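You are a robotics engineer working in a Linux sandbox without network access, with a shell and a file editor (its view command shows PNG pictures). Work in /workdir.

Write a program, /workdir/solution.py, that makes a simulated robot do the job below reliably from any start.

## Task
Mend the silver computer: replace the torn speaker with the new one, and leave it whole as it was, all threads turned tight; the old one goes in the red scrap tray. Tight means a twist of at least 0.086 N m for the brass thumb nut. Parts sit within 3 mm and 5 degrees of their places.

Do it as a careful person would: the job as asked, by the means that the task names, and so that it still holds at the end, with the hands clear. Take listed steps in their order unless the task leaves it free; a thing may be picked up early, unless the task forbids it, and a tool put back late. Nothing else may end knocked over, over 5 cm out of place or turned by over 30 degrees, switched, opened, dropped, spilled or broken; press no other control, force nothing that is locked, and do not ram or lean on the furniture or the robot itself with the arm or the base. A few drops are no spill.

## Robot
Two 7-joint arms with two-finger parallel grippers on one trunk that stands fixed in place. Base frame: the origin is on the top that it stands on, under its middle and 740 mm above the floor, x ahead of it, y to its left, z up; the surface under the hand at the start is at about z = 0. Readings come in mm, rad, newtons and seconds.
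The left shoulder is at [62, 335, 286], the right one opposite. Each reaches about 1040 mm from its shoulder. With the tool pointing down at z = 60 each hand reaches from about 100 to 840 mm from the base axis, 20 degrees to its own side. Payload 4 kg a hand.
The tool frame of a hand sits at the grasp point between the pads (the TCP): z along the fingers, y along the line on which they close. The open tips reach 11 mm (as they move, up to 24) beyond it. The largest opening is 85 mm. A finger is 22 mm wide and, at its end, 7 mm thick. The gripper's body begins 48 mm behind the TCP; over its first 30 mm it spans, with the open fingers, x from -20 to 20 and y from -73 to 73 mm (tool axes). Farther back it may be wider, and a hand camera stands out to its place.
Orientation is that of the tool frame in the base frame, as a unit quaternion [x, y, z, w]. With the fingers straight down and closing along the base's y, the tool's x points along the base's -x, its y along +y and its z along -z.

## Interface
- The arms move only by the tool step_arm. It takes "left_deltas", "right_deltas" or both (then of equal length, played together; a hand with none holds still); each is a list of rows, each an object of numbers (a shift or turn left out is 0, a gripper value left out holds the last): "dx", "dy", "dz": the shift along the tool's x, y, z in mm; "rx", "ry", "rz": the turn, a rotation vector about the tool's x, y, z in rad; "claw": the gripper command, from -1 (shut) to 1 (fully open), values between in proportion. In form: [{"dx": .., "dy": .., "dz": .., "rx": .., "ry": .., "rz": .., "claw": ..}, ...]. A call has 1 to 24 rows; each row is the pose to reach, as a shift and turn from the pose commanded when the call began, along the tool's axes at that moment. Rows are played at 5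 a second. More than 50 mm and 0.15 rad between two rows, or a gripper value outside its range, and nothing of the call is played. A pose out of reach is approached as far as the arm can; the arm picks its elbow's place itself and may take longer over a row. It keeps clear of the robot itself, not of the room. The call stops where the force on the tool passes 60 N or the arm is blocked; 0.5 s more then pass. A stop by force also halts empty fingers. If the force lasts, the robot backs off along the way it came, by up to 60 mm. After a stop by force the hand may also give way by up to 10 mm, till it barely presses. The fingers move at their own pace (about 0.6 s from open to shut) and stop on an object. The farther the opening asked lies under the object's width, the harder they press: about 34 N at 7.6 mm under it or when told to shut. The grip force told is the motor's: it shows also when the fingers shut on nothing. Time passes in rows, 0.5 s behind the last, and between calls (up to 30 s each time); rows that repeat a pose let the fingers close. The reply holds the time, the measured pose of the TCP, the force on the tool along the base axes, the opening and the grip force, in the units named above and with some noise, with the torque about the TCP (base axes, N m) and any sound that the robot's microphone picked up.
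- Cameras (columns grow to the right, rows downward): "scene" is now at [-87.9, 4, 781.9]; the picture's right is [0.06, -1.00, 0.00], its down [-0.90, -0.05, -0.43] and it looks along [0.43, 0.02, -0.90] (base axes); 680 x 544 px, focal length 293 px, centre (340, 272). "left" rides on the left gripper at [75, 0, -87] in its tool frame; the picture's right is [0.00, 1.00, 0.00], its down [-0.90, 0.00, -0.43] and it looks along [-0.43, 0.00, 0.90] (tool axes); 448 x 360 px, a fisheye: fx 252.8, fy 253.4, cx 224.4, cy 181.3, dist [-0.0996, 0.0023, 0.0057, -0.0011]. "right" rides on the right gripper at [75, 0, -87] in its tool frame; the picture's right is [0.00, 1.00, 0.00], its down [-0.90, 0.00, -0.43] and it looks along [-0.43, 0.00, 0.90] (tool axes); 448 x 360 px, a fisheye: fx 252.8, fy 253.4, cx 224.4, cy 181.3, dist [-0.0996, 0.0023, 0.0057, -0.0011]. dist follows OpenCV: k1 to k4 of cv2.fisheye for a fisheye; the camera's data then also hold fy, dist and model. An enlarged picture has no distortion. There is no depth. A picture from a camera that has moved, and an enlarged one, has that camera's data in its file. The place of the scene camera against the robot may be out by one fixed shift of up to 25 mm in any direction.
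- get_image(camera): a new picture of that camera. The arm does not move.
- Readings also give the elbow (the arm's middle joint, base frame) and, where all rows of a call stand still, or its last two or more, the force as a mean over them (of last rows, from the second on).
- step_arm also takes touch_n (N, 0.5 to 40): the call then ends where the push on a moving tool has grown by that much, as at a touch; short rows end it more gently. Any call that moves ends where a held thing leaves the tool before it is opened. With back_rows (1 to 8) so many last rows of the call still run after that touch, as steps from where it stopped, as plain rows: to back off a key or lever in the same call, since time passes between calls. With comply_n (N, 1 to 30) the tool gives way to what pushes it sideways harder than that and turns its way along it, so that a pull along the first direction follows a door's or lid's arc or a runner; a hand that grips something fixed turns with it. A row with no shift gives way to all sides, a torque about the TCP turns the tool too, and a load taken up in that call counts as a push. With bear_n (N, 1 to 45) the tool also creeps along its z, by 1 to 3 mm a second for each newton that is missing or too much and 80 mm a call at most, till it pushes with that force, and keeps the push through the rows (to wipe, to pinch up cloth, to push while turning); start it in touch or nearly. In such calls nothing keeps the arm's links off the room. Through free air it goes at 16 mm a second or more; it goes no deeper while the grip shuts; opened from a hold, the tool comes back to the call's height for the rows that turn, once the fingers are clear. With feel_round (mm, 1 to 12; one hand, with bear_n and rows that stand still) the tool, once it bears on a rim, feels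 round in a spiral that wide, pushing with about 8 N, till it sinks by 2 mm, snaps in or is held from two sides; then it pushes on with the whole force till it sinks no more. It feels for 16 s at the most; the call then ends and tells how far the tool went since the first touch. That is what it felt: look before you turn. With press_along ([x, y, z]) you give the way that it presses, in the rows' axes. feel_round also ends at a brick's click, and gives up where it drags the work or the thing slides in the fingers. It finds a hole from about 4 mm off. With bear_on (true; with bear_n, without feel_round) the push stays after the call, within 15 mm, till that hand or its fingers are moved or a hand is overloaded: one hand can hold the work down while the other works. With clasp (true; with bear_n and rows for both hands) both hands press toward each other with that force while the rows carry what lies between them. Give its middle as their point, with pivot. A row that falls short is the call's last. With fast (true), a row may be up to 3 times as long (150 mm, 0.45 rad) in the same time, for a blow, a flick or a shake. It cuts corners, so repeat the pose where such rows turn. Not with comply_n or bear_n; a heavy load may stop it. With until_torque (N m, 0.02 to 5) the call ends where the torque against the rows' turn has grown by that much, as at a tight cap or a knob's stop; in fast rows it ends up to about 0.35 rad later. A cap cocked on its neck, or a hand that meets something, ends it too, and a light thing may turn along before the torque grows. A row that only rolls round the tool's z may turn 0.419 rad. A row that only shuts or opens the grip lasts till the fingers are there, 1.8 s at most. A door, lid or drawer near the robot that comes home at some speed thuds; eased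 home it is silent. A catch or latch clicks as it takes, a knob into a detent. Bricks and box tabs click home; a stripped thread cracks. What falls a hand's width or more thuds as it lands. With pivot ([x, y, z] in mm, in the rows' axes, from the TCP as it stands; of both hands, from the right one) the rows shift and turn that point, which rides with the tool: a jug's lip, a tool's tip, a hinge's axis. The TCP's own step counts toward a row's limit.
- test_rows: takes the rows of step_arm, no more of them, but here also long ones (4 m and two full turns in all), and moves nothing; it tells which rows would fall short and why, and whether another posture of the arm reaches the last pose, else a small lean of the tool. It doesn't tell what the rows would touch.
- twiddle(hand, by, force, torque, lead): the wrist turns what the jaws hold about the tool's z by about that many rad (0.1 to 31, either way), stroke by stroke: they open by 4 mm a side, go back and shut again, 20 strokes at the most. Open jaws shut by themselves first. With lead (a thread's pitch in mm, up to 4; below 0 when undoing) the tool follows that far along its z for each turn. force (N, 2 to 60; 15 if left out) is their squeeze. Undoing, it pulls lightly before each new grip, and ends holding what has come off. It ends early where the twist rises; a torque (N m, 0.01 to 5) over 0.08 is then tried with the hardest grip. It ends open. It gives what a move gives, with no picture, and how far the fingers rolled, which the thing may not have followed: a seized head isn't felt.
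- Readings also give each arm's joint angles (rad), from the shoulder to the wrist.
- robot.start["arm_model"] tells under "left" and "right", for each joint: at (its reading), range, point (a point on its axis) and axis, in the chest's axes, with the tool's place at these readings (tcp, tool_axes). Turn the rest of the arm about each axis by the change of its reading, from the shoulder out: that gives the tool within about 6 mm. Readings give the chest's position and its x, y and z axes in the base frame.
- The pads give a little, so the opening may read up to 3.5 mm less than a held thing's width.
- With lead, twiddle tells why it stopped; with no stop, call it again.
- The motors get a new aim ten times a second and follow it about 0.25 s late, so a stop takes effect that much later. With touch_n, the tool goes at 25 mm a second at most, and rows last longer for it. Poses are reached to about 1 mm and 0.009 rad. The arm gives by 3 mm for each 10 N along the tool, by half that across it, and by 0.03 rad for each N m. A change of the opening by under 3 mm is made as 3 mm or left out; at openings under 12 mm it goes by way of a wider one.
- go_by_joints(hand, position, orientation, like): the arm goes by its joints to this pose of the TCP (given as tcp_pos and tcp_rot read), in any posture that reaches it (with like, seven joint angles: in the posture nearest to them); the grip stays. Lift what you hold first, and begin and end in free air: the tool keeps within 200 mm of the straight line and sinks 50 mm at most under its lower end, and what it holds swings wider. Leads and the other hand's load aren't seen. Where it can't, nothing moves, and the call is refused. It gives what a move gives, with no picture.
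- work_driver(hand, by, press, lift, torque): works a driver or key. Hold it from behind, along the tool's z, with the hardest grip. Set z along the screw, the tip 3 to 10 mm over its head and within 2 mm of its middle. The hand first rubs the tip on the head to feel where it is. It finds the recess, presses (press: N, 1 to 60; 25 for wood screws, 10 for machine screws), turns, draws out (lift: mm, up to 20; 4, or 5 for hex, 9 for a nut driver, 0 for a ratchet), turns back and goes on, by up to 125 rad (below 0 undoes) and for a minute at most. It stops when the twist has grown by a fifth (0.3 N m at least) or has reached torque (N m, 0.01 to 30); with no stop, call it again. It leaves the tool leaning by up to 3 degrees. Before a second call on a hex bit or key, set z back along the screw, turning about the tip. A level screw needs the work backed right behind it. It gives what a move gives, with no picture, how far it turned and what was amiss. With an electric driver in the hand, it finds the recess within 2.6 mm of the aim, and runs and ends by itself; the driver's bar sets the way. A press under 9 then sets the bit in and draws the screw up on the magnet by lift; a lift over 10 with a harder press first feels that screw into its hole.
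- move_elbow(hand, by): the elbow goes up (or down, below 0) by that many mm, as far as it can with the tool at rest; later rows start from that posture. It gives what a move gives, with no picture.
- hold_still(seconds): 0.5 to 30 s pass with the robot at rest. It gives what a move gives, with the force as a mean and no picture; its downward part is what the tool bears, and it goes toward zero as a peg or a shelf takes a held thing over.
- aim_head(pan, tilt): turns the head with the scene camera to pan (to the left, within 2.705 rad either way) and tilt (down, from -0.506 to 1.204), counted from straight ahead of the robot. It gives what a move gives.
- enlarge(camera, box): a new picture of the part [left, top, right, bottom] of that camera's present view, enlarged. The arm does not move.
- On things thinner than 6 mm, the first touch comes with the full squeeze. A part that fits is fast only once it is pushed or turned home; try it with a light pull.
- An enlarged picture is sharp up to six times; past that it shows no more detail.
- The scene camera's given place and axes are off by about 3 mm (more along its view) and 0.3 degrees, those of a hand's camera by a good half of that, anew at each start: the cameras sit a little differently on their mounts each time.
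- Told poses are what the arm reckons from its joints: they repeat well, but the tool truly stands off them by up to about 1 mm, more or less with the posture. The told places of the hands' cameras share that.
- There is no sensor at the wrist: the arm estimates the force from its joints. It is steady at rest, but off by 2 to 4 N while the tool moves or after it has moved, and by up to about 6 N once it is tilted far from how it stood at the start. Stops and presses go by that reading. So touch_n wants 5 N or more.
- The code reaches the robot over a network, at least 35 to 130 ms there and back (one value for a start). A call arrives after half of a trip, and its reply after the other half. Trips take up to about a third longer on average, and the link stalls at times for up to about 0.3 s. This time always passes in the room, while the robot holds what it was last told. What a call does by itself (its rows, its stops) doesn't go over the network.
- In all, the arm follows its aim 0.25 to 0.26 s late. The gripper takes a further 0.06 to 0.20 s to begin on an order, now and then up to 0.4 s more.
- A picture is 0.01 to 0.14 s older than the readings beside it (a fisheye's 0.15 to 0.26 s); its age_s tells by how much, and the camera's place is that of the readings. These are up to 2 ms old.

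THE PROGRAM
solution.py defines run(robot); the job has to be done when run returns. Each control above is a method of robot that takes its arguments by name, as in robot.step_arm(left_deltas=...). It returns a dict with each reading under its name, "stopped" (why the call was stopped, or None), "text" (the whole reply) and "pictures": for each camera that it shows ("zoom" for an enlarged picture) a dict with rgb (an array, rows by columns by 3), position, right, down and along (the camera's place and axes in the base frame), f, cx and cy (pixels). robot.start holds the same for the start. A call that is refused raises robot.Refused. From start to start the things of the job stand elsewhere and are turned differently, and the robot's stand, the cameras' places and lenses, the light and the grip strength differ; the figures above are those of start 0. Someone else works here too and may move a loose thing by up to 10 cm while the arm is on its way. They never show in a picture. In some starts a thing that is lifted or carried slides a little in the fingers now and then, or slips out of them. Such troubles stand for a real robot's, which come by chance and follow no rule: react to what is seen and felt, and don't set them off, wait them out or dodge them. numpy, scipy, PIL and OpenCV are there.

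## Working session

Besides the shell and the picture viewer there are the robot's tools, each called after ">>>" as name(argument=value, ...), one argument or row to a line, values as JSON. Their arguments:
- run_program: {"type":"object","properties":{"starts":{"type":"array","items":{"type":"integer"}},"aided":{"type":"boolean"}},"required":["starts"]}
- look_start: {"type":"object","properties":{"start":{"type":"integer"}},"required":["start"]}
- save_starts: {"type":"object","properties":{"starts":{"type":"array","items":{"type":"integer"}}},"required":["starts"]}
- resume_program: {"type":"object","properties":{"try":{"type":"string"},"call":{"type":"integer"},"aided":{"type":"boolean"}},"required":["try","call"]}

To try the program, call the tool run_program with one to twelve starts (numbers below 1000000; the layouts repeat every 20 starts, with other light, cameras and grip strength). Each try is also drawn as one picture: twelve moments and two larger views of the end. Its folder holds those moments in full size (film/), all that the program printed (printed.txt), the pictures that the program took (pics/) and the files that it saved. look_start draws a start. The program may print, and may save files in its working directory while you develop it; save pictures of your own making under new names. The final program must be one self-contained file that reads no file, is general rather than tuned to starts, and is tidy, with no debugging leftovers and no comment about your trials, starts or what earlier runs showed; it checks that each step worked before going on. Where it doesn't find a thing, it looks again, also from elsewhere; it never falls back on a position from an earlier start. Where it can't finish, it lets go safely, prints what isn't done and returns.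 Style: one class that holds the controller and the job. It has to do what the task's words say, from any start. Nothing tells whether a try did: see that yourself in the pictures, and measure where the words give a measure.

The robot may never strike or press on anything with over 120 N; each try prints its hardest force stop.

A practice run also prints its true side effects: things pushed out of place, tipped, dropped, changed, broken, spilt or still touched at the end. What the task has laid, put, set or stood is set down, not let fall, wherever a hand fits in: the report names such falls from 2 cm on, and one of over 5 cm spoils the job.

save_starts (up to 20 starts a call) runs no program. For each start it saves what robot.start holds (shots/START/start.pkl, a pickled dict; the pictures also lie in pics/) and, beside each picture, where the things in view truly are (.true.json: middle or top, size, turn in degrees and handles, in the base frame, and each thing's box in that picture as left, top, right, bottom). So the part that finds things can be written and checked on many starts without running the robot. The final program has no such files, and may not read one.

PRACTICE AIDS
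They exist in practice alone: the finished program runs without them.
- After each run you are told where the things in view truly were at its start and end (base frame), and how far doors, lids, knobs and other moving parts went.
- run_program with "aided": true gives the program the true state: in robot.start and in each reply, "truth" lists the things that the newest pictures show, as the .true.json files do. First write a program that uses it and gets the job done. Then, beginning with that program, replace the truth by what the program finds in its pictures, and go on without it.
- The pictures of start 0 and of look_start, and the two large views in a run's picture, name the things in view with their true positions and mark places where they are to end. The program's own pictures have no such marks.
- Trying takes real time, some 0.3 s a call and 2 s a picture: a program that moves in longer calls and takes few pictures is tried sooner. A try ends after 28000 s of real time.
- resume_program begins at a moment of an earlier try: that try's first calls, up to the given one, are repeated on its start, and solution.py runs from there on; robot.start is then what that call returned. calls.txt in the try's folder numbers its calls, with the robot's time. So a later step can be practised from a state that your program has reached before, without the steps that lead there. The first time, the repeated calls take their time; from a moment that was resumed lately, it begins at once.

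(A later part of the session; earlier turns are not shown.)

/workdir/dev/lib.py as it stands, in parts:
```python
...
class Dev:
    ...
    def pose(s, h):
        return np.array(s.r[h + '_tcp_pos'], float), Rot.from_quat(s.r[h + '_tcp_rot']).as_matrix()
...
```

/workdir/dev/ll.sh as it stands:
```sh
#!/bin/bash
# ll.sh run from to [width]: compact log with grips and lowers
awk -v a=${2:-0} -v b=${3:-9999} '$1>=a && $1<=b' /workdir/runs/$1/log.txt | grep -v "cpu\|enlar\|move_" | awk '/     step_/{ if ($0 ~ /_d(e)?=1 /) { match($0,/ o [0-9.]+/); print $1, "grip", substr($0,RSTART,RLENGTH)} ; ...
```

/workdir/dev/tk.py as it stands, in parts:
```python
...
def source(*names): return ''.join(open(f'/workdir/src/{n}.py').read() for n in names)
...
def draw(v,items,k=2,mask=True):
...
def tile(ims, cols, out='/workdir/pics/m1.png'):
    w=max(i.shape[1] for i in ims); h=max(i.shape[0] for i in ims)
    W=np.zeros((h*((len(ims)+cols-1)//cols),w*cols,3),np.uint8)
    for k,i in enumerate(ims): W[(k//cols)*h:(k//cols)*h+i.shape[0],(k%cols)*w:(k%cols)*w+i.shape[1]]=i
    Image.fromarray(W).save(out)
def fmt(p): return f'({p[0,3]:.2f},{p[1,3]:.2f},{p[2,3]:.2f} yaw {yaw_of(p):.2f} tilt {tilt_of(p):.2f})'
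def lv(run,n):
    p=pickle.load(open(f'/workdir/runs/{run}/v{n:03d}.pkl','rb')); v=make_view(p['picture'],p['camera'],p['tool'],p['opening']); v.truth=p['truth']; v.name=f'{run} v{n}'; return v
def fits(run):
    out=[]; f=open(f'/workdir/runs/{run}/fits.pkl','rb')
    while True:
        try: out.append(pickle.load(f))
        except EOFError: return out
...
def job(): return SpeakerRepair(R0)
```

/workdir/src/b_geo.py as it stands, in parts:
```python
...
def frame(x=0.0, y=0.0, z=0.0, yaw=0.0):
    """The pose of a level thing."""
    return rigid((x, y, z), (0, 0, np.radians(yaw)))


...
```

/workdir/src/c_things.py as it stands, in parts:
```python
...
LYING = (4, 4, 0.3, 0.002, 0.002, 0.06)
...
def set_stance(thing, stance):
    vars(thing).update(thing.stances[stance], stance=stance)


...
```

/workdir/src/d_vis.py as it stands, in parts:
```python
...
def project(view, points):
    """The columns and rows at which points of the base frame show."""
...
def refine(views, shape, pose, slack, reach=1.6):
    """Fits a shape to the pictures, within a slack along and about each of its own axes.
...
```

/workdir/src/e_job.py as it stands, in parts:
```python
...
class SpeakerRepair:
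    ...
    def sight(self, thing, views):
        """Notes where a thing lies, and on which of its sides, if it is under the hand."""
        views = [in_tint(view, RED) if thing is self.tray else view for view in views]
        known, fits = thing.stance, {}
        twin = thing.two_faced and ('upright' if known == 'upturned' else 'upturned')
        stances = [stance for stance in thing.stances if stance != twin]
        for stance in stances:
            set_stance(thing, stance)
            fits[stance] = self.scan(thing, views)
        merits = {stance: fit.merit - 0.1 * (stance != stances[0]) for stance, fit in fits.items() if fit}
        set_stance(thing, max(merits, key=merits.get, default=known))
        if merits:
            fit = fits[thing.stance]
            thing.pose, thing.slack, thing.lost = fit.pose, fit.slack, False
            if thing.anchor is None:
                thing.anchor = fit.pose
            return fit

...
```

```bash
cd /workdir; dev/ll.sh 036_start145 140 400 200; echo; dev/ll.sh 036_start148 130 400 170; cat src/d_vis.py
```

```text
146 grip  o 24.0
146 !!!!! ('the bracket slipped out of the fingers')
150 v18 sight bracket (296.8,19.5,28.2 y0.9 t3.3) 1.00 0.85 T(297.0,19.0) tilt 3 ERR 0.0 0.6 -1.3 -0.1
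150   hold right (0.0,0.0,26.8 y-180.0 t0.0) 12.8 misses 0 crowd 0
152 v19 spot bracket (296.1,19.3,28.0 y0.9 t3.3) 1.00 0.81 T(297.0,19.0) tilt 3 ERR -0.6 0.2 -1.5 -0.1
154   lower gap 0.3 off [-0.4  0.1]
155 grip  o 13.2
162 v20 load bracket (586.0,-324.8,45.1 y0.1 t0.9) 0.78 0.91 T(586.0,-325.0) tilt 0 ERR -0.0 0.2 0.1 0.1
162       in hand [ 0.6 -0.   0.1] [0.  1.  0.1]
164   lower gap 1.5 off [ 0.5 -0.3]
165 grip  o 23.5
167 v21 spot bracket (585.3,-324.4,-0.2 y0.1 t0.0) 1.00 0.95 T(586.0,-325.0) tilt 0 ERR -0.7 0.6 -0.2 0.1
167 ===== flip bracket real 519
167   hold right (15.2,0.0,28.0 y-180.0 t17.0) 12.8 misses 0 crowd 0
169 v22 spot bracket (585.8,-324.3,-0.3 y0.2 t0.0) 1.00 0.94 T(586.0,-325.0) tilt 0 ERR -0.2 0.7 -0.3 0.2
171   lower gap -0.1 off [ 0.5 -0.3]
172 grip  o 13.2
179   lower gap 3.2 off [ 0.7 -0.3]
181 grip  o 23.5
182 ===== fit bracket real 561
189 v24 sight bracket NOT FOUND T(330.0,-177.0) tilt 95 ERR 0.8 -12.5 -2.5 -73.0
193 v26 sight bracket (255.6,-44.3,22.1 y-1.2 t25.0) 1.00 0.75 T(330.0,-177.0) tilt 95 ERR -74.6 134.6 11.1 85.8
193   hold right (-34.0,0.0,25.0 y-180.0 t0.0) 12.8 misses 0 crowd 0
195 v27 spot bracket NOT FOUND T(330.0,-177.0) tilt 95 ERR -74.6 134.6 11.1 85.8
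195 !!!!! ('the bracket is not where it was')
207 v29 sight bracket TOPPLED (331.1,-176.6,8.1 y-88.1 t0.0) 1.00 0.87 T(330.0,-177.0) tilt 95 ERR 1.1 0.4 -2.4 -1.1
207 v29 sight scrap tray (438.1,-190.0,8.0 y0.5 t0.0) 0.97 0.99 T(438.0,-191.0) tilt 0 ERR 0.1 1.0 -0.0 -0.5
207   hold right (0.0,-0.8,30.5 y-180.0 t0.0) 6.7 misses 0 crowd 0
210 v30 spot bracket TOPPLED NOT FOUND T(330.0,-177.0) tilt 95 ERR 1.1 0.4 -2.4 -1.1
210 !!!!! ('the bracket is not where it was')
215 v32 sight bracket TOPPLED NOT FOUND T(330.0,-177.0) tilt 95 ERR 1.1 0.4 -2.4 -1.1
215 v32 sight scrap tray (437.9,-190.0,8.0 y0.5 t0.0) 0.97 1.00 T(438.0,-191.0) tilt 0 ERR -0.1 1.0 -0.0 -0.5
219 v34 sight bracket (337.0,-181.1,3.3 y89.7 t30.6) 1.00 0.57 T(330.0,-177.0) tilt 95 ERR 4.8 -4.1 -7.8 -3.3
219   hold right (0.0,0.0,26.8 y-180.0 t0.0) 12.8 misses 0 crowd 0
220 !!!!! ('the right hand did not get where it was to go')
224 v36 sight bracket NOT FOUND T(330.0,-177.0) tilt 95 ERR 4.8 -4.1 -7.8 -3.3
224 v36 sight scrap tray (437.8,-190.0,8.1 y0.5 t0.0) 0.97 1.00 T(438.0,-191.0) tilt 0 ERR -0.2 1.0 0.1 -0.5
228 v38 sight bracket NOT FOUND T(330.0,-177.0) tilt 95 ERR 4.8 -4.1 -7.8 -3.3
232 v40 sight bracket (338.7,-178.4,17.3 y94.2 t16.5) 1.00 0.62 T(330.0,-177.0) tilt 95 ERR 7.4 -1.6 6.6 1.2
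232   hold right (-14.0,0.0,26.8 y-180.0 t0.0) 12.8 misses 1 crowd 0
234 !!!!! SystemError('budget used up')

131   lower gap -0.4 off [0.3 0.1]
132 grip  o 24.0
134 v15 spot near nut (450.7,-347.9,-0.1 y-0.3 t0.0) 1.00 1.00 T(451.0,-348.0) tilt 0 ERR -0.3 0.1 -0.1 -0.0
134 ===== take_off bracket real 397
136 v16 spot computer (251.0,130.4,0.0 y-0.1 t0.1) 0.85 0.76 T(251.0,130.0) tilt 0 ERR -0.0 0.4 0.0 -0.1
138   lower gap 0.2 off [0.5 0.4]
139 grip  o 12.8
143 v17 load bracket (585.7,-274.7,45.5 y-0.2 t0.4) 0.75 0.94 T(586.0,-275.0) tilt 0 ERR -0.3 0.3 -0.5 -0.2
143       in hand [-0.9 -0.3  0.3] [-0.1  0.3  0.3]
145   lower gap -0.2 off [0.5 0.1]
146 grip  o 23.7
148 v18 spot bracket (586.1,-275.4,-0.2 y-0.1 t0.0) 1.00 0.94 T(586.0,-275.0) tilt 0 ERR 0.1 -0.4 -0.2 -0.1
148 ===== flip bracket real 428
148   hold right (15.2,0.0,28.0 y-180.0 t17.0) 12.8 misses 0 crowd 0
150 v19 spot bracket (585.3,-275.1,-0.5 y-0.1 t0.1) 1.00 0.87 T(586.0,-275.0) tilt 0 ERR -0.7 -0.1 -0.5 -0.1
152   lower gap -0.1 off [ 0.3 -0. ]
153 grip  o 12.8
160   lower gap 2.2 off [0.7 0.6]
162 grip  o 23.7
163 ===== fit bracket real 474
170 v21 sight bracket UPTURNED (326.1,-126.6,8.1 y108.6 t0.0) 1.00 0.77 T(327.0,-126.0) tilt 180 ERR -0.9 -0.6 -0.4 -0.4
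170   hold right (15.2,0.0,27.1 y-180.0 t17.0) 12.8 misses 0 crowd 0
172 v22 spot bracket UPTURNED (326.8,-126.2,8.1 y108.8 t0.0) 1.00 0.63 T(327.0,-126.0) tilt 180 ERR -0.2 -0.2 -0.4 -0.2
174   lower gap -0.0 off [0.5 0. ]
175 grip  o 13.1
183   lower gap 1.6 off [0.3 0.4]
185 grip  o 24.0
193 v24 sight bracket (316.2,-103.7,5.4 y-69.4 t29.9) 1.00 0.60 T(318.0,-103.0) tilt 0 ERR 0.4 -0.2 -2.6 0.6
193   hold right (0.0,0.0,26.8 y-180.0 t0.0) 12.8 misses 0 crowd 0
198 v25 spot bracket (312.7,-102.5,2.8 y-68.2 t29.9) 0.75 0.58 T(318.0,-103.0) tilt 0 ERR -3.1 1.0 -5.2 1.8
201   lower gap 11.5 off [0.9 0.5]
201 !!!!! ('the fingers met something on the way to the bracket')
209 v27 sight bracket UPTURNED (316.3,-103.5,3.1 y109.1 t7.6) 1.00 0.67 T(318.0,-103.0) tilt 0 ERR -1.2 -0.3 -4.9 -0.9
209 v27 sight scrap tray (433.2,-140.3,7.8 y0.6 t0.0) 0.93 1.00 T(434.0,-140.0) tilt 0 ERR -0.8 -0.3 -0.2 -0.4
209   hold right (15.2,0.0,27.1 y-180.0 t17.0) 12.8 misses 0 crowd 0
211 v28 spot bracket UPTURNED (316.8,-102.8,3.0 y109.4 t7.4) 1.00 0.69 T(318.0,-103.0) tilt 0 ERR -0.7 0.4 -5.0 -0.6
213   lower gap 5.8 off [-0.5  0.4]
214 grip  o 24.3
215 grip  o 13.1
216 grip  o 13.1
220 v29 load bracket UPTURNED (584.9,-276.2,38.7 y0.7 t0.3) 0.85 0.75 T(584.0,-276.0) tilt 6 ERR 0.9 -0.2 -4.8 -0.3
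220       in hand [1.7 0.4 6.8] [-0.2 -0.3 -0.7]
222   lower gap -4.3 off [ 0.9 -0. ]
223 grip  o 24.0
225 v30 spot bracket UPTURNED (586.5,-274.7,-0.2 y-0.0 t0.0) 1.00 0.73 T(586.0,-275.0) tilt 0 ERR 0.5 0.3 -0.2 -0.0
225   hold right (15.2,0.0,27.1 y-180.0 t17.0) 12.8 misses 0 crowd 0
227 v31 spot bracket UPTURNED (586.4,-274.6,-0.4 y-0.2 t0.0) 1.00 0.75 T(586.0,-275.0) tilt 0 ERR 0.4 0.4 -0.4 -0.2
229   lower gap -0.1 off [0.3 0.3]
230 grip  o 12.8
237   lower gap 2.3 off [-0.4  0.3]
239 grip  o 24.0
247 v33 sight bracket UPTURNED (324.1,-125.5,8.0 y-71.3 t0.0) 1.00 0.73 T(325.0,-125.0) tilt 180 ERR -0.9 -0.5 -0.5 -0.3
247   hold right (15.2,0.0,27.1 y-180.0 t17.0) 12.8 misses 0 crowd 0
250 v34 spot bracket UPTURNED (324.3,-123.9,8.1 y-71.4 t0.0) 1.00 0.80 T(325.0,-125.0) tilt 180 ERR -0.7 1.1 -0.4 -0.4
252   lower gap 0.1 off [0.6 0.3]
253 grip  o 12.8
258   lower gap 0.3 off [-0.2  0.2]
260 grip  o 24.0
268 v36 sight bracket (321.8,-118.8,7.9 y-70.5 t0.0) 1.00 0.60 T(323.0,-119.0) tilt 0 ERR -1.2 0.2 -0.1 -0.5
268   hold right (0.0,0.0,26.8 y-180.0 t0.0) 12.8 misses 0 crowd 0
271 v37 spot bracket (322.9,-119.2,7.9 y-70.7 t0.0) 1.00 0.55 T(323.0,-119.0) tilt 0 ERR -0.1 -0.2 -0.1 -0.7
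273   lower gap 0.6 off [0.3 0.1]
274 grip  o 13.1
278 v38 load bracket (249.9,130.0,45.3 y-0.1 t0.2) 0.77 0.83 T(250.0,130.0) tilt 1 ERR -0.2 -0.0 0.3 -0.1
278       in hand [-0.9 -0.3  0.7] [-0.1  0.4  0.1]
278 v38 spot computer (251.4,130.0,0.2 y-0.1 t0.1) 0.76 0.85 T(251.0,130.0) tilt 0 ERR 0.4 0.0 0.2 -0.1
280   lower gap -0.0 off [0.1 0.8]
281 !!!!! SystemError('budget used up')
# ---------------------------------------------------------------- seeing


def camera_of(picture):
    """The told pose of a picture's camera."""
    pose = np.eye(4)
    axes = np.column_stack([picture['right'], picture['down'], picture['along']])
    pose[:3, :3] = Rotation.from_matrix(axes).as_matrix()
    pose[:3, 3] = picture['position']
    return pose


def make_view(picture, camera, tool=None, opening=None):
    """A picture with its camera's pose; where the fingers are in it, it is marked as hidden."""
    pixels = cv2.GaussianBlur(picture['rgb'].astype(np.float32), (0, 0), 0.7)
    view = SimpleNamespace(picture=picture, pixels=pixels, camera=camera, tool=tool, white=np.percentile(pixels, 90),
                           hidden=np.zeros(pixels.shape[:2], np.uint8))
    if tool is not None:
        end, half = tip(opening), opening / 2
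        for side in (-1, 1):
            pad = [(11, half - 0.3, end), (11, half + 7.5, end), (11, half - 0.3, end - 38), (11, half + 12, end - 12),
                   (11, half + 16, end - 38)]
            links = [(17, half + 3, end - 42), (14, half + 18, end - 33), (14, 70, -52), (20, min(half + 3, 13), -70)]
            for limb in (pad, links):
                hide(view, carry(tool, [(x * front, y * side, z) for x, y, z in limb for front in (-1, 1)]))
        hide(view, carry(tool, [(x, y, z) for x in (-20, 20) for y in (-40, 40) for z in (-48, -70)]))
    return view


def tint_of(view, colours, tint):
    return np.log(colours / np.float32(view.white) + 0.12) @ np.float32(tint[:3]) + tint[3]


def in_tint(view, tint):
    """The same view, in which only what has a tint is bright."""
    pixels = np.clip(tint_of(view, view.pixels, tint), 0.15, 0.55) * 400
    return SimpleNamespace(**{**vars(view), 'pixels': np.dstack([pixels] * 3)})


def hide(view, points):
    """Marks what lies behind the convex body around these points as hidden."""
    between = np.linspace(0, 1, 4)[:, None, None, None]
    sparse = points[::max(1, len(points) // 12)]
    points = np.vstack([points, (between * sparse[:, None] + (1 - between) * sparse[None]).reshape(-1, 3)])
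    outline = cv2.convexHull(np.round(np.clip(project(view, points), -5000, 5000)).astype(np.int32))
    cv2.fillConvexPoly(view.hidden, outline, 1)


def project(view, points):
    """The columns and rows at which points of the base frame show."""
    local = (np.asarray(points, float) - view.camera[:3, 3]) @ view.camera[:3, :3]
    lens, across = view.picture, np.hypot(local[..., 0], local[..., 1]) + 1e-9
    if 'dist' in lens:
        angle = np.minimum(np.arctan2(across, local[..., 2]), 1.7)
        scale = angle * np.polyval([*lens['dist'][::-1], 1], angle ** 2) / across
    else:
        scale = 1 / np.maximum(local[..., 2], 1.0)
    focal = [lens['f'], lens.get('fy', lens['f'])]
    return local[..., :2] * scale[..., None] * focal + [lens['cx'] - 0.5, lens['cy'] - 0.5]


def sample(view, points, pixels=None):
    """The colours at a two-dimensional array of points, and whether each point can be seen."""
    places = project(view, points).astype(np.float32)
    colours = cv2.remap(view.pixels if pixels is None else pixels, places, None, cv2.INTER_LINEAR,
                        borderMode=cv2.BORDER_REPLICATE)
    return colours, cv2.remap(view.hidden, places, None, cv2.INTER_NEAREST, borderValue=1) == 0


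def pixel_size(view, point):
    """The width in mm that a pixel covers at a point."""
    step = project(view, point + view.camera[:3, 0]) - project(view, point)
    return 1 / np.maximum(np.linalg.norm(step, axis=-1), 1e-3)


def outline_of(view, shape, pose):
    """The points of a shape that outline it for this camera, and their normals."""
    normals = np.column_stack([shape[:, 4:6], np.zeros(len(shape))]) @ pose[:3, :3].T
    tops, feet = carry(pose, shape[:, :3]), carry(pose, shape[:, [0, 1, 3]])
    facing = np.sum((view.camera[:3, 3] - tops) * normals, axis=1) > 0
    return np.where(facing[:, None], feet, tops), normals


def edge_directions(view, centre, z, half, step):
    """A level map of the edges around a centre: twice their normal's angle, as a complex number."""
    fine = step / 2
    line = np.arange(-2 * half, 2 * half + 1) * fine
    x, y = np.meshgrid(centre[0] + line, centre[1] + line, indexing='ij')
    blur = 0.5 * fine / pixel_size(view, np.array([centre[0], centre[1], z]))
    pixels = cv2.GaussianBlur(view.pixels, (0, 0), min(blur, 6)) if blur > 0.7 else view.pixels
    colours, seen = sample(view, np.dstack([x, y, np.full_like(x, z)]), pixels)
    colours = np.log(colours + 25)
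    slope = (cv2.Sobel(colours, -1, 0, 1) + 1j * cv2.Sobel(colours, -1, 1, 0)) / 8
    square = slope ** 2 * cv2.erode(seen.astype(np.uint8), np.ones((3, 3)))[..., None]
    real, imag, power = (cv2.GaussianBlur(part.sum(axis=2), (0, 0), 1.0)[::2, ::2]
                         for part in (square.real, square.imag, np.abs(square)))
    return (real + 1j * imag) / (power + 0.003)


def tint_at(view, tint, points):
    """How strongly a two-dimensional array of points shows a tint; unseen points count as not at all."""
    colours, seen = sample(view, points)
    return tint_of(view, colours, tint) * seen


def has_tint(view, thing, pose):
    """Whether a thing's spots that are in sight show its tint: a pale thing nearly all, another a third.

    A pale thing may lie in the hand's shadow, so it has to look pale only while it is being sought.
    """
    if thing.tint is None or (thing.tint is PALE and not thing.lost):
        return True
    tints = tint_at(view, thing.tint, carry(pose, thing.spots)[None])
    return np.sum(tints > 0.15) >= max(1, (0.8 if thing.tint is PALE else 0.3) * np.count_nonzero(tints))


def search(view, thing, around, reach, turn, step, count):
    """The poses within a reach and a turn of a given one at which a thing matches the picture best."""
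    shape = thing.shape[::max(1, len(thing.shape) // 110)]
    centre = around[:3, 3]
    radii = np.hypot(shape[:, 0], shape[:, 1])
    span = int(np.ceil(reach / step))
    half, width = span + int(radii.max() / step) + 12, 2 * span + 1
    turns = int(np.ceil(np.radians(turn) * np.sqrt(np.mean(radii ** 2)) / step))
    maps, best, best_yaw = {}, np.full((width, width), -1.0), np.zeros((width, width))
    if thing.tint is not None:
        line = np.arange(-half, half + 1) * step
        level = np.dstack(np.broadcast_arrays(line[:, None], line, thing.spots[0][2])) + centre
        tinted = np.clip(cv2.dilate(tint_at(view, thing.tint, level), np.ones((3, 3))) / 0.2, 0.3, 1)
    for yaw in np.linspace(-turn, turn, 2 * turns + 1):
        points, normals = outline_of(view, shape, around @ frame(yaw=yaw))
        cells = np.round((points[:, :2] - centre[:2]) / step).astype(int) + half - span
        phases = (unit(normals[:, :2]) @ [1, -1j]).astype(np.complex64) ** 2
        total = np.zeros((width, width), np.complex64)
        for (i, j), layer, phase in zip(cells, np.round(points[:, 2] / (2 * step)), phases):
            if layer not in maps:
                maps[layer] = edge_directions(view, centre, 2 * step * layer, half, step)
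            total += phase * maps[layer][i:i + width, j:j + width]
        if thing.tint is not None:
            cells = np.round((carry(around @ frame(yaw=yaw), thing.spots) - centre)[:, :2] / step).astype(int)
            total *= np.mean([tinted[i:i + width, j:j + width] for i, j in cells + half - span], axis=0)
        better = total.real / len(shape) > best
        best[better], best_yaw[better] = total.real[better] / len(shape), yaw
    peaks = np.argwhere(best >= cv2.dilate(best, np.ones((5, 5))))
    peaks = sorted(peaks, key=lambda cell: -best[tuple(cell)])[:count]
    return [frame(*((cell - span) * step)) @ around @ frame(yaw=best_yaw[tuple(cell)]) for cell in peaks]


def measure(view, shape, pose, reach):
    """For each sample in sight: how far across the line of sight the picture's edge lies from it."""
    points, normals = outline_of(view, shape, pose)
    tangents = np.cross(pose[:3, 2], normals)
    across = unit(np.cross(points - view.camera[:3, 3], tangents))
    across *= np.sign(np.sum(across * normals, axis=1))[:, None]
    sizes = pixel_size(view, points)
    in_sight = sample(view, points[None])[1][0]
    step = max(0.06, 0.5 * np.median(sizes[in_sight])) if in_sight.any() else 1.0
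    half = max(3, int(np.ceil(reach / step)))
    offsets = np.arange(-half - 3, half + 4) * step
    lines = points[:, None] + offsets[:, None] * across[:, None]
    colours = sum(sample(view, lines + along * step * tangents[:, None])[0] for along in (-3, 0, 3)) / 3
    slope = colours[:, 4:] - colours[:, :-4]
    strength = np.linalg.norm(slope, axis=2)
    left, middle, right = strength[:, :-2], strength[:, 1:-1], strength[:, 2:]
    contrast = middle / (colours[:, 3:-3].mean(axis=2) + 30)
    right_way = slope[:, 1:-1].sum(axis=2) * shape[:, 6:7] >= 0
    peak = (middle >= left) & (middle > right) & (contrast > 0.06) & right_way
    merit = peak * contrast / (contrast + 0.25) * np.exp(-(offsets[3:-3] / (half * step)) ** 2)
    pick = np.arange(len(shape)), merit.argmax(axis=1)
    curve = np.minimum(left[pick] - 2 * middle[pick] + right[pick], -1e-6)
    gap = offsets[3:-3][pick[1]] + step * np.clip((left[pick] - right[pick]) / (2 * curve), -0.5, 0.5)
    return SimpleNamespace(points=points, across=across, gap=gap, in_sight=in_sight,
                           found=in_sight & (merit[pick] > 0), noise=0.1 + 0.35 * sizes)


def motion_terms(edges, pose):
    """How the gaps that were found close with a shift and a turn along the axes of a pose."""
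    across = edges.across[edges.found] @ pose[:3, :3]
    arms = (edges.points[edges.found] - pose[:3, 3]) @ pose[:3, :3]
    return np.hstack([across, np.cross(arms, across)])


def solve(terms, gaps, noise, drift, slack, reach):
    """The robust least-squares step; drift is how far the unknowns have left what was expected."""
    step, prior = np.zeros(terms.shape[1]), 1 / np.asarray(slack, float) ** 2
    for width in (reach, reach / 2, reach / 4, reach / 4):
        misfit = (gaps - terms @ step) / (noise + width)
        weights = min(1, 40 / max(1, len(gaps))) / (noise * (1 + misfit ** 2)) ** 2
        step = np.linalg.solve(terms.T * weights @ terms + np.diag(prior), terms.T * weights @ gaps - prior * drift)
    return step


def joined(measured, name):
    return np.concatenate([getattr(edges, name)[edges.found] for edges in measured])


def refine(views, shape, pose, slack, reach=1.6):
    """Fits a shape to the pictures, within a slack along and about each of its own axes.

    Gives the pose, the share of the shape that is in sight, and the share of that which matches:
    in all, and among the edges of the direction that matches worst.
    """
    drift = np.zeros(6)
    for width in (reach, reach, reach / 2, 0.6, 0.5):
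        measured = [measure(view, shape, pose, width) for view in views]
        terms = np.vstack([motion_terms(edges, pose) for edges in measured])
        step = solve(terms, joined(measured, 'gap'), joined(measured, 'noise'), drift, slack, width)
        pose, drift = pose @ rigid(step[:3], step[3:]), drift + step
    close = np.abs(joined(measured, 'gap') - terms @ step) < 0.1 + 1.5 * joined(measured, 'noise')
    matched = np.vstack([shape[edges.found, 4:6] for edges in measured])[close]
    shown = np.vstack([shape[edges.in_sight, 4:6] for edges in measured])
    shares = np.linalg.solve(shown.T @ shown + 2 * np.eye(2), matched.T @ matched + np.eye(2))
    return SimpleNamespace(pose=pose, seen=max(edges.in_sight.mean() for edges in measured),
                           match=len(matched) / max(1, len(shown)), worst=np.linalg.eigvals(shares).real.min())


def look_alikes(view, shape, pose):
    """Poses at other heights and tilts, in which a shape looks about the same to this camera."""
    poses = []
    for tilt in [np.zeros(3)] + [angle * axis for angle in (-0.45, -0.2, 0.2, 0.45) for axis in np.eye(3)[:2]]:
        fit = refine([view], shape, pose @ rigid((0, 0, 0), tilt), (5, 5, 8, 0.03, 0.03, 0.1), 4.0)
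        ray = fit.pose[:3, 3] - view.camera[:3, 3]
        if fit.match > 0.45:
            poses += [frame(*(ray / ray[2] * (z - fit.pose[2, 3]))) @ fit.pose for z in range(0, 40, 5)]
    return poses
```

```bash
cd /workdir; cat src/b_geo.py; cat src/a_head.py; cat dev/t9.py; cat dev/e19.py; ls dev
```

```text
# ---------------------------------------------------------------- poses


def frame(x=0.0, y=0.0, z=0.0, yaw=0.0):
    """The pose of a level thing."""
    return rigid((x, y, z), (0, 0, np.radians(yaw)))


def rigid(shift, turn=(0, 0, 0)):
    """The pose made of a shift and a rotation vector."""
    pose = np.eye(4)
    pose[:3, :3] = Rotation.from_rotvec(turn).as_matrix()
    pose[:3, 3] = shift
    return pose


def turn_of(pose):
    return Rotation.from_matrix(pose[:3, :3]).as_rotvec()


def yaw_of(pose):
    """The turn about the vertical; the y axis tells it for a level thing and for the tool alike."""
    return np.degrees(np.arctan2(-pose[0, 1], pose[1, 1]))


def tilt_of(pose):
    return np.degrees(np.arccos(min(1.0, abs(pose[2, 2]))))


def wrap(angle, period=360.0):
    return (angle + period / 2) % period - period / 2


def carry(pose, points):
    return np.asarray(points, float) @ pose[:3, :3].T + pose[:3, 3]


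def raised(pose, by):
    return frame(z=by) @ pose


def at_height(pose, z):
    return raised(pose, z - pose[2, 3])


def levelled(pose, z):
    return frame(pose[0, 3], pose[1, 3], z, yaw_of(pose))


def apart(a, b):
    """The level distance between two poses."""
    return np.linalg.norm(a[:2, 3] - b[:2, 3])


def unit(vectors):
    return vectors / np.linalg.norm(vectors, axis=-1, keepdims=True)


def tip(opening):
    """How far the fingertips reach beyond the TCP: they swing outward on links as they shut."""
    return np.sqrt(57.15 ** 2 - (opening / 2 - 5) ** 2) - 32.6


inv = np.linalg.inv
DOWN = np.diag([-1.0, 1.0, -1.0, 1.0])

# ---------------------------------------------------------------- shapes
# A shape is an array of edge samples: x, y, top, foot, the outward normal's x and y, and shade.
# Each sample is a bit of an upright wall. What outlines it is its foot while it faces the camera
# and its top while it faces away; a mark on a flat face has both at one height.

DARK, LIGHT, EITHER = 1, -1, 0


def wall(x0, y0, x1, y1, top, foot, shade=EITHER, pitch=2.0):
    """A straight edge with the thing on its left."""
    start, run = np.array([x0, y0], float), np.array([x1 - x0, y1 - y0], float)
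    count = max(1, round(np.linalg.norm(run) / pitch))
    normal = unit(np.array([run[1], -run[0]]))
    return np.array([[*(start + run * (i + 0.5) / count), top, foot, *normal, shade] for i in range(count)])


def ring(x, y, radius, top, foot, shade=EITHER, pitch=1.5, arc=(0, 360)):
    """A round edge; a hole has a radius below zero."""
    count = max(3, round(abs(radius) * np.radians(arc[1] - arc[0]) / pitch))
    angles = np.radians(arc[0] + (arc[1] - arc[0]) * (np.arange(count) + 0.5) / count)
    return np.array([[x + abs(radius) * c, y + abs(radius) * s, top, foot, np.sign(radius) * c, np.sign(radius) * s,
                      shade] for c, s in zip(np.cos(angles), np.sin(angles))])


def block(x0, y0, x1, y1, top, foot, shade=EITHER, corner=1.0, pitch=2.0):
    """The four sides of a box, without its corners."""
    return np.vstack([wall(*ends, top, foot, shade, pitch) for ends in (
        (x0 + corner, y0, x1 - corner, y0), (x1, y0 + corner, x1, y1 - corner),
        (x1 - corner, y1, x0 + corner, y1), (x0, y1 - corner, x0, y0 + corner))])


def shifted(shape, by):
    return shape + [by[0], by[1], by[2], by[2], 0, 0, 0]


def upside_down(shape, height):
    """A shape of this height, turned onto its top; it has to be its own mirror image."""
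    return np.column_stack([shape[:, :2], height - shape[:, [3, 2]], shape[:, 4:]])


def size_of(shape):
    return np.abs(shape[:, :2]).max()


def outside(shape, point):
    """How far a point lies outside the rectangle around a shape; inside, it is below zero."""
    return max(*(shape[:, :2].min(axis=0) - point[:2]), *(point[:2] - shape[:, :2].max(axis=0)))


def corners_of(shape):
    return np.vstack([shape[:, :3], shape[:, [0, 1, 3]]])


"""Replaces the torn speaker of the silver computer with the new one.

Every thing is known by its edges and is found by fitting them to the pictures of a hand camera.
Lengths are in mm, poses are 4 x 4 matrices in the base frame, and turns are in degrees unless
they go to the robot.
"""
import re
from types import SimpleNamespace

import cv2
import numpy as np
from scipy.spatial.transform import Rotation

exec(open('/workdir/dev/tk.py').read())
# replay the recorded two-view sightings with the present code
from multiprocessing import Pool
NAMES={'torn speaker':'torn speaker','new speaker':'new speaker','bracket':'speaker bracket','near thumb nut':'brass thumb nut','far thumb nut':'brass thumb nut','guard':'green speaker guard','link':'white speaker link','computer':'silver computer','scrap tray':'red scrap tray'}
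def one(a):
    run,f=a
    J=job(); T={t.name:t for t in [J.computer,J.tray,*J.parts]}
    th=T[f['name']]
    for q in J.parts: J.mark(q,q.name in f['seated'])
    for n,p in f['poses'].items(): T[n].pose=p
    th.pose=f['before']; th.lost=True
    if J.computer.pose is not None and th is not J.computer: J.bench.pose=J.computer.pose
    if f['before'] is not None: th.anchor=f['before']
    vs=[lv(run,f['n']-1),lv(run,f['n'])]
    t=time.time(); r=J.sight(th,vs)
    tr=[(q['centre'],q['tilt'],q['foot_top_z']) for q in (vs[1].truth or vs[0].truth or []) if q['name']==NAMES[th.name] and 'centre' in q and th in J.parts]
    if r and tr: tr=[min(tr,key=lambda q:np.hypot(*(np.array(q[0][:2])-th.pose[:2,3])))]
    s=lambda p:f'({p[0,3]:.0f},{p[1,3]:.0f},{p[2,3]:.1f} y{yaw_of(p):.0f} t{tilt_of(p):.0f})'
    return f"{run[:3]}_{run[9:]} v{f['n']} {f['name']} old {f['fit'] and s(f['fit']['pose'])} new {r and th.stance+s(th.pose)+f' m{r.match:.2f} w{r.worst:.2f}'} {tr} {time.time()-t:.0f}s"
only=[a[1:] for a in sys.argv[1:] if a[0]=='=']
jobs=[(run,f) for run in sys.argv[1:] if run[0] not in '=+' for f in fits(run) if f['kind']=='sight' and (not only or any(o in f['name'] for o in only))]
MAX=[int(a[1:]) for a in sys.argv[1:] if a[0]=='+']
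cv2.setNumThreads(1)
if MAX: jobs=[j for r in dict.fromkeys(r for r,_ in jobs) for j in [j for j in jobs if j[0]==r][:MAX[0]]]
with Pool(2) as p:
    for l in p.imap(one,jobs): print(l)

def run(robot):
    FRESH = robot.start['time_s'] < 1
    if not FRESH:
        l = robot.get_image(camera='left')['pictures']['left']
        r = robot.get_image(camera='right')
        robot.start = {**robot.start, **robot.hold_still(seconds=0.5), 'pictures': {'left': l, 'right': r['pictures']['right']}}
    d = Debug(robot)
    if not FRESH: d.hand = 'right'; d.aim = d.tool; d.old.seated = False; d.mark(d.new, True)
    d.survey()
    def yaws():
        t = robot.get_image(camera='right').get('truth') or []
        return [x['yaw'] for x in sorted([x for x in t if 'nut' in x['name'] and 'centre' in x], key=lambda x: x['centre'][0])]
    print([x for x in robot.get_image(camera='right')['truth'] if 'nut' in x['name']][:1])
    for nut in d.nuts:
        nut.hold = nut.holds[0]
        goal = d.hover(d.computer, nut.seat @ nut.hold.pose, nut.hold.opening)
        print(nut.name, 'before', yaws())
        d.lower(raised(goal, 0.5), beyond=0)
        for by, tq in ((-4.5, 0), (6, 0.03), (-2.5, 0), (6, 0.05), (-2.5, 0), (6, 0.05), (-2.5, 0), (6, 0.075), (6, 0.075), (6, 0.09), (6, 0.14), (6, 0.14)):
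            r = d.call('twiddle', hand='right', by=by, lead=0.7 * np.sign(by), force=18 if tq else 50, **({'torque': tq} if tq else {})); d.aim = d.tool
            print('  ', by, tq, r['fingers rolled'], 'twist' in r['text'], yaws())
        d.rise()
an.py
ba.pkl
ba.py
build.sh
dbg.py
e1.py
e10.py
e11.py
e12.py
e13.py
e14.py
e15.py
e16.py
e17.py
e18.py
e19.py
e2.py
e20.py
e3.py
e4.py
e5.py
e6.py
e7.py
e8.py
e9.py
ed.py
exp.sh
ins.py
last.py
lay.py
lf.sh
lg.sh
lib.py
ll.sh
mont.py
spec0.py
t1.py
t10.py
t11.py
t12.py
t13.py
t14.py
t2.py
t3.py
t4.py
t5.py
t6.py
t7.py
t8.py
t9.py
tk.py
v1.py
v2.py
v3.py
v4.py
v5.py
```

```bash
cd /workdir; cat dev/tk.py; cat dev/t14.py | head -40; cat dev/t13.py | head -40; nproc
```

```text
import sys,pickle,glob,json,time
from PIL import Image
def source(*names): return ''.join(open(f'/workdir/src/{n}.py').read() for n in names)
exec(source('a_head','b_geo','c_things','d_vis','e_job'))
NOM=np.eye(4); NOM[:3,:3]=Rotation.from_matrix(np.array([[0,1,0],[-.9023,0,-.4312],[-.4312,0,.9023]]).T).as_matrix(); NOM[:3,3]=[75,0,-87.3]
def loadv(f,mount=None,hand='right'):
    p=pickle.load(open('/workdir/runs/'+f+'.pkl','rb')); tool=camera_of(p)@inv(NOM)
    if mount is None: mount=rigid((-1.6,1.55,0))@NOM
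    v=make_view(p,tool@mount,tool,p['readings'][hand+'_opening']); v.name=f; return v
def draw(v,items,k=2,mask=True):
    im=cv2.resize(v.picture['rgb'],None,fx=k,fy=k,interpolation=cv2.INTER_CUBIC); im=(255*(im/255.)**0.7).astype(np.uint8)
    if mask:
        c,_=cv2.findContours(cv2.resize(v.hidden,None,fx=k,fy=k,interpolation=0),cv2.RETR_LIST,cv2.CHAIN_APPROX_SIMPLE); cv2.drawContours(im,c,-1,(255,0,255),1)
    for shape,pose in items:
        e=measure(v,shape,pose,0.6); uv=(project(v,e.points)+.5)*k
        for i,(u,w) in enumerate(uv):
            if e.in_sight[i]: cv2.circle(im,(int(u),int(w)),1,(0,255,255) if e.found[i] and abs(e.gap[i])<0.1+1.5*e.noise[i] else (255,40,0),-1)
    cv2.putText(im,getattr(v,'name',''),(4,12),0,0.45,(255,255,0),1)
    return im
def tile(ims, cols, out='/workdir/pics/m1.png'):
    w=max(i.shape[1] for i in ims); h=max(i.shape[0] for i in ims)
    W=np.zeros((h*((len(ims)+cols-1)//cols),w*cols,3),np.uint8)
    for k,i in enumerate(ims): W[(k//cols)*h:(k//cols)*h+i.shape[0],(k%cols)*w:(k%cols)*w+i.shape[1]]=i
    Image.fromarray(W).save(out)
def fmt(p): return f'({p[0,3]:.2f},{p[1,3]:.2f},{p[2,3]:.2f} yaw {yaw_of(p):.2f} tilt {tilt_of(p):.2f})'
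def lv(run,n):
    p=pickle.load(open(f'/workdir/runs/{run}/v{n:03d}.pkl','rb')); v=make_view(p['picture'],p['camera'],p['tool'],p['opening']); v.truth=p['truth']; v.name=f'{run} v{n}'; return v
def fits(run):
    out=[]; f=open(f'/workdir/runs/{run}/fits.pkl','rb')
    while True:
        try: out.append(pickle.load(f))
        except EOFError: return out
class R0: start=pickle.load(open('/workdir/shots/6/start.pkl','rb'))
def job(): return SpeakerRepair(R0)
exec(open('/workdir/dev/tk.py').read())
import os
D=[]
for run in sorted(os.listdir('runs')):
    if run[:3] not in('022','026','027'): continue
    for f in fits(run):
        if f['name']=='scrap tray':
            vs=[lv(run,f['n']-k) for k in ((1,0) if f['kind']=='sight' else (0,))]
            t=[t for t in vs[-1].truth if t['name']=='red scrap tray' and 'centre' in t]
            if not t: continue
            if f['load']:
                p=make_speaker('x',RED,(0,0,0)); hide(vs[0],carry(vs[0].tool@f['load'][1],corners_of(p.shape)))
            D.append((run,f['kind'],[in_tint(v,RED) for v in vs],frame(*t[0]['centre'][:2],8,t[0]['yaw']+90)))
print(len(D))
for hx,hy,top,foot in [(55,115,19.5,0),(55,115,19.5,1.5),(55,115,19.5,3),(54.8,114.8,19.5,1.5)]:
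    S=block(-hx,-hy,hx,hy,top,foot,LIGHT,corner=10,pitch=4); R=[]
    for run,k,vs,true in D:
        r=refine(vs,S,true,SHOWN,4)
        if r.seen>0.6 or k=='spot': R.append([r.match,r.worst,*(r.pose-true)[:3,3],k=='spot'])
    R=np.array(R)
    for k in (0,1):
        Q=R[R[:,5]==k]; print(hx,hy,top,foot,'spot' if k else 'sight',len(Q),'match',np.percentile(Q[:,0],[0,10,50]).round(2),'err',Q[:,2:5].mean(0).round(1),Q[:,2:5].std(0).round(1))
exec(open('/workdir/dev/tk.py').read())
ims=[]; j=job()
for run,n in (('028_start86',12),('028_start86',19),('028_start92',58)):
    v=lv(run,n); f=[f for f in fits(run) if f['n']==n and f['kind']=='spot'][0]; set_stance(j.link,f['stance'])
    r=refine([v],j.link.shape,f['before'],LYING,2.0); print(run,n,fmt(r.pose),r.seen,r.match,r.worst,has_tint(v,j.link,r.pose),tint_at(v,PALE,carry(r.pose,j.link.spots)[None]).round(2))
    ims.append(draw(v,[(j.link.shape,r.pose)],3,True)[250:850,370:970])
tile(ims,3)
2
```

```bash
cd /workdir; rm -f pics/m1.png; cat > dev/t15.py <<'E'
exec(open('/workdir/dev/tk.py').read())
ims=[]; j=job()
def crop(v,shape,pose,k=3,w=500):
    im=draw(v,[(shape,pose)],k,True); u,r=(project(v,pose[:3,3])*k).astype(int)
    u=np.clip(u,w//2,im.shape[1]-w//2); r=np.clip(r,w//2,im.shape[0]-w//2)
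    c=im[r-w//2:r+w//2,u-w//2:u+w//2].copy(); cv2.putText(c,v.name,(4,12),0,0.45,(255,255,0),1); return c
for run,n,st,p in (('036_start148',23,'upright',frame(317,-103,8,-70)),('036_start148',24,'upright',frame(317,-103,8,-70)),('036_start148',37,'upright',frame(323,-119,8,-70.7)),('036_start145',23,'toppled',frame(331,-176.6,8,-88)),('036_start145',29,'toppled',frame(331,-176.6,8,-88)),('036_start145',30,'toppled',frame(331,-176.6,8,-88))):
    v=lv(run,n); set_stance(j.bracket,st)
    r=refine([v],j.bracket.shape,p,LYING,2.0); print(run,n,fmt(r.pose),r.seen,r.match,r.worst)
    ims.append(crop(v,j.bracket.shape,r.pose,4 if n not in(37,30) else 2))
tile(ims,3)
E
python3 dev/t15.py
```

```text
036_start148 23 (316.52,-102.55,7.99 yaw -69.79 tilt 0.01) 1.0 0.6307692307692307 0.44755607562088723
036_start148 24 (317.28,-102.87,7.96 yaw -71.00 tilt 0.00) 1.0 0.46923076923076923 0.42612907225825913
036_start148 37 (322.94,-119.16,8.02 yaw -70.70 tilt 0.01) 1.0 0.5461538461538461 0.5308878232606145
036_start145 23 (331.26,-176.19,8.02 yaw -87.33 tilt 0.02) 1.0 0.9130434782608695 0.5
036_start145 29 (330.35,-176.58,8.01 yaw -87.52 tilt 0.01) 1.0 0.782608695652174 0.6666666666666666
036_start145 30 (331.92,-177.35,7.99 yaw -87.16 tilt 0.00) 1.0 0.4673913043478261 0.2222222222222222
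```

View /workdir/pics/m1.png

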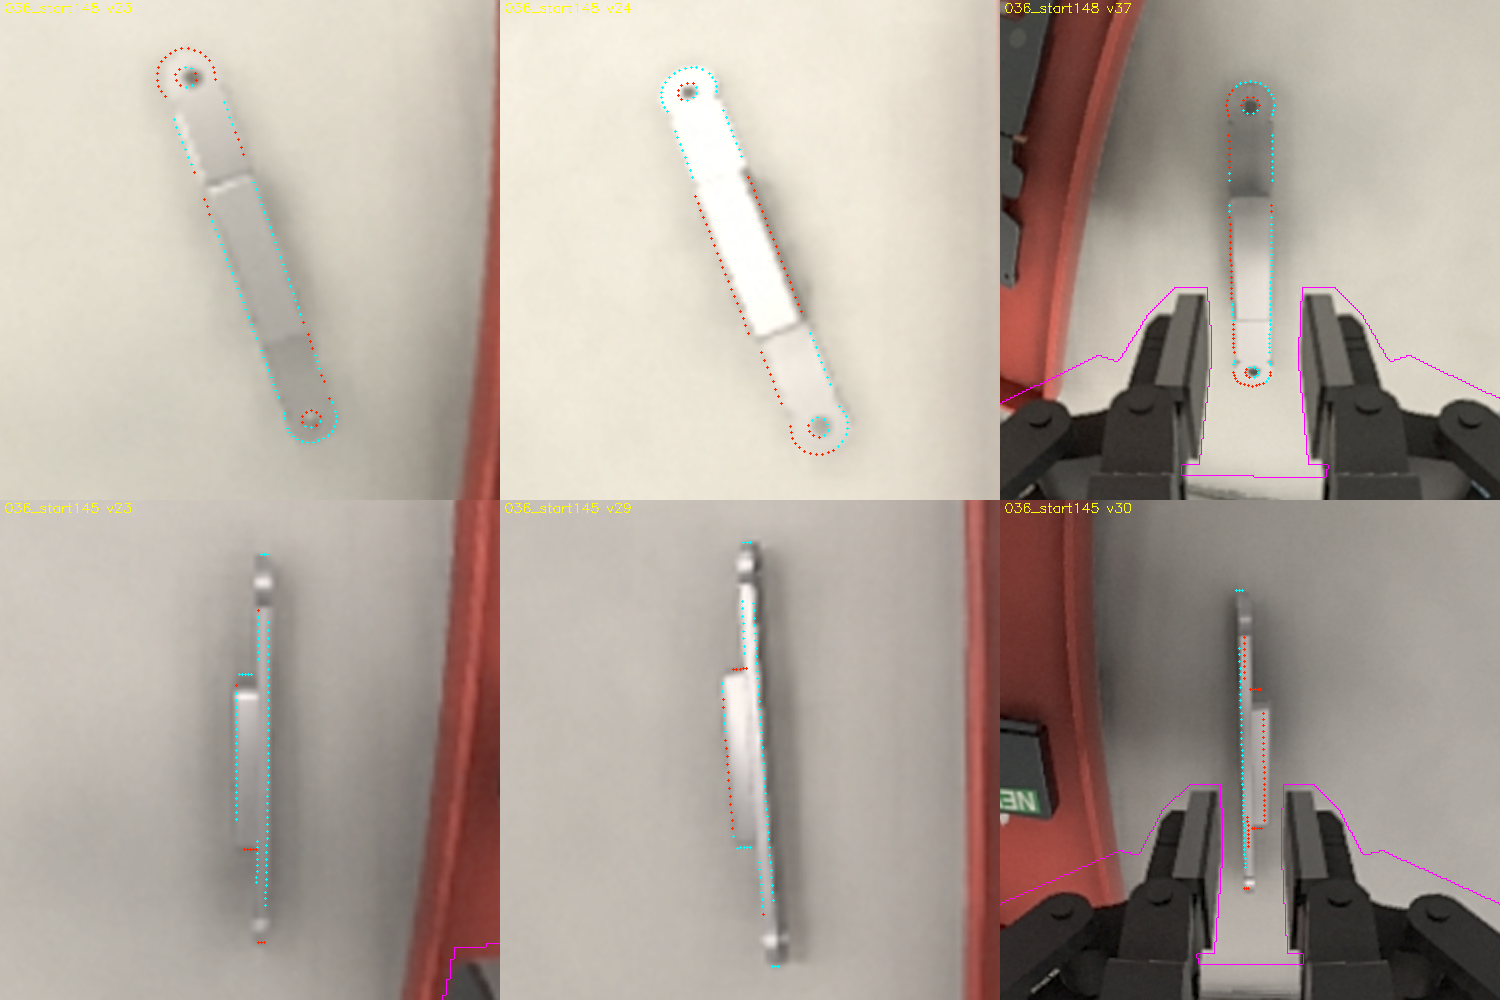

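```bash
cd /workdir; cat > dev/t16.py <<'E'
exec(open('/workdir/dev/tk.py').read())
import os
src=source('d_vis').replace('(contrast > 0.06)','(contrast > TH)'); exec(src)
j=job(); rng=np.random.default_rng(0)
D=[]
for run in sorted(os.listdir('runs')):
    if run[:3]<'026' or not os.path.exists(f'runs/{run}/fits.pkl'): continue
    for f in fits(run):
        if f['name']=='bracket' and f['kind'] in('sight','spot'):
            v=lv(run,f['n'])
            t=[t for t in v.truth or [] if t['name']=='speaker bracket' and 'centre' in t]
            if t: D.append((run,f['kind'],f['n'],t[0],f))
print(len(D), sum(d[1]=='sight' for d in D))
for run,kind,n,t,f in D:
    z=t['foot_top_z'][0]
    if not(abs(z-8)<1 or t['tilt']>4): continue
    st='toppled' if 60<t['tilt']<120 else 'upturned' if t['tilt']>170 else 'upright'
    if st=='upright' and t['tilt']>2: print(run,n,kind,'tilted',t['tilt'],t['centre'],f['fit'] and (fmt(f['fit']['pose']),round(f['fit']['match'],2))); continue
    set_stance(j.bracket,st)
    vs=[lv(run,n-k) for k in ((1,0) if kind=='sight' else (0,))]
    out=[]
    for TH in (0.06,0.04,0.03):
        r=max((refine(vs,j.bracket.shape,frame(*t['centre'][:2],z,t['yaw']+90+a),LYING,2.5) for a in (0,180)),key=lambda r:r.match)
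        fs=[refine(vs,j.bracket.shape,frame(*(t['centre'][:2]+rng.normal(0,25,2)),z,rng.uniform(0,360)),LYING,2.5) for _ in range(12)]
        out.append(f"{r.match:.2f}/{r.worst:.2f} f{max(x.match for x in fs if x.seen>0.5):.2f}")
    print(run,n,kind,st,z,f'seen {r.seen:.2f}',*out,sep='  ')
E
python3 dev/t16.py
```

```text
282 213
035_start123 25 sight tilted 10 [455.0, -182.0, 26.0] ('(457.98,-180.89,22.44 yaw 1.89 tilt 10.79)', 0.81)
035_start123 26 spot tilted 10 [450.0, -181.0, 26.0] ('(450.00,-181.06,19.75 yaw 1.74 tilt 10.01)', 0.84)
035_start123 28 sight tilted 10 [449.0, -180.0, 26.0] ('(449.51,-179.62,19.80 yaw -1.94 tilt 10.58)', 0.83)
035_start123 29 spot tilted 10 [449.0, -180.0, 26.0] ('(449.64,-179.90,20.46 yaw -1.95 tilt 9.75)', 0.88)
035_start131 22 sight tilted 14 [305.0, -40.0, 26.0] ('(305.33,-40.13,2.47 yaw -9.57 tilt 10.76)', 0.68)
035_start131 23 spot tilted 13 [297.0, -45.0, 24.0] None
035_start131 25 sight tilted 13 [294.0, -49.0, 24.0] ('(294.68,-51.24,12.86 yaw -26.63 tilt 7.00)', 0.74)
035_start131 26 spot tilted 13 [294.0, -49.0, 24.0] ('(293.42,-49.65,11.95 yaw -25.88 tilt 7.33)', 0.83)
035_start132 22 sight tilted 10 [371.0, -131.0, 26.0] ('(370.81,-131.27,21.58 yaw 0.02 tilt 9.51)', 0.7)
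035_start132 23 spot tilted 10 [372.0, -131.0, 26.0] ('(371.14,-131.12,21.08 yaw 0.03 tilt 9.70)', 0.85)
035_start137 29 sight tilted 11 [457.0, -175.0, 27.0] ('(465.08,-177.26,25.79 yaw -3.21 tilt 7.15)', 0.71)
035_start137 30 spot tilted 10 [451.0, -173.0, 26.0] ('(455.36,-174.99,22.43 yaw -6.65 tilt 8.41)', 0.65)
035_start137  53  sight  toppled  0.0  seen 1.00  0.51/0.44 f0.56  0.53/0.53 f0.34  0.52/0.51 f0.37
035_start137  55  sight  toppled  0.0  seen 1.00  0.62/0.38 f0.35  0.64/0.41 f0.33  0.64/0.44 f0.43
035_start137  57  sight  toppled  0.0  seen 1.00  0.45/0.42 f0.32  0.48/0.44 f0.38  0.48/0.44 f0.37
035_start137  59  sight  toppled  0.0  seen 0.75  0.75/0.40 f0.53  0.75/0.40 f0.58  0.75/0.27 f0.44Traceback (most recent call last):
  File "/workdir/dev/t16.py", line 25, in <module>
    out.append(f"{r.match:.2f}/{r.worst:.2f} f{max(x.match for x in fs if x.seen>0.5):.2f}")
                                               ~~~^^^^^^^^^^^^^^^^^^^^^^^^^^^^^^^^^^^
ValueError: max() iterable argument is empty
```

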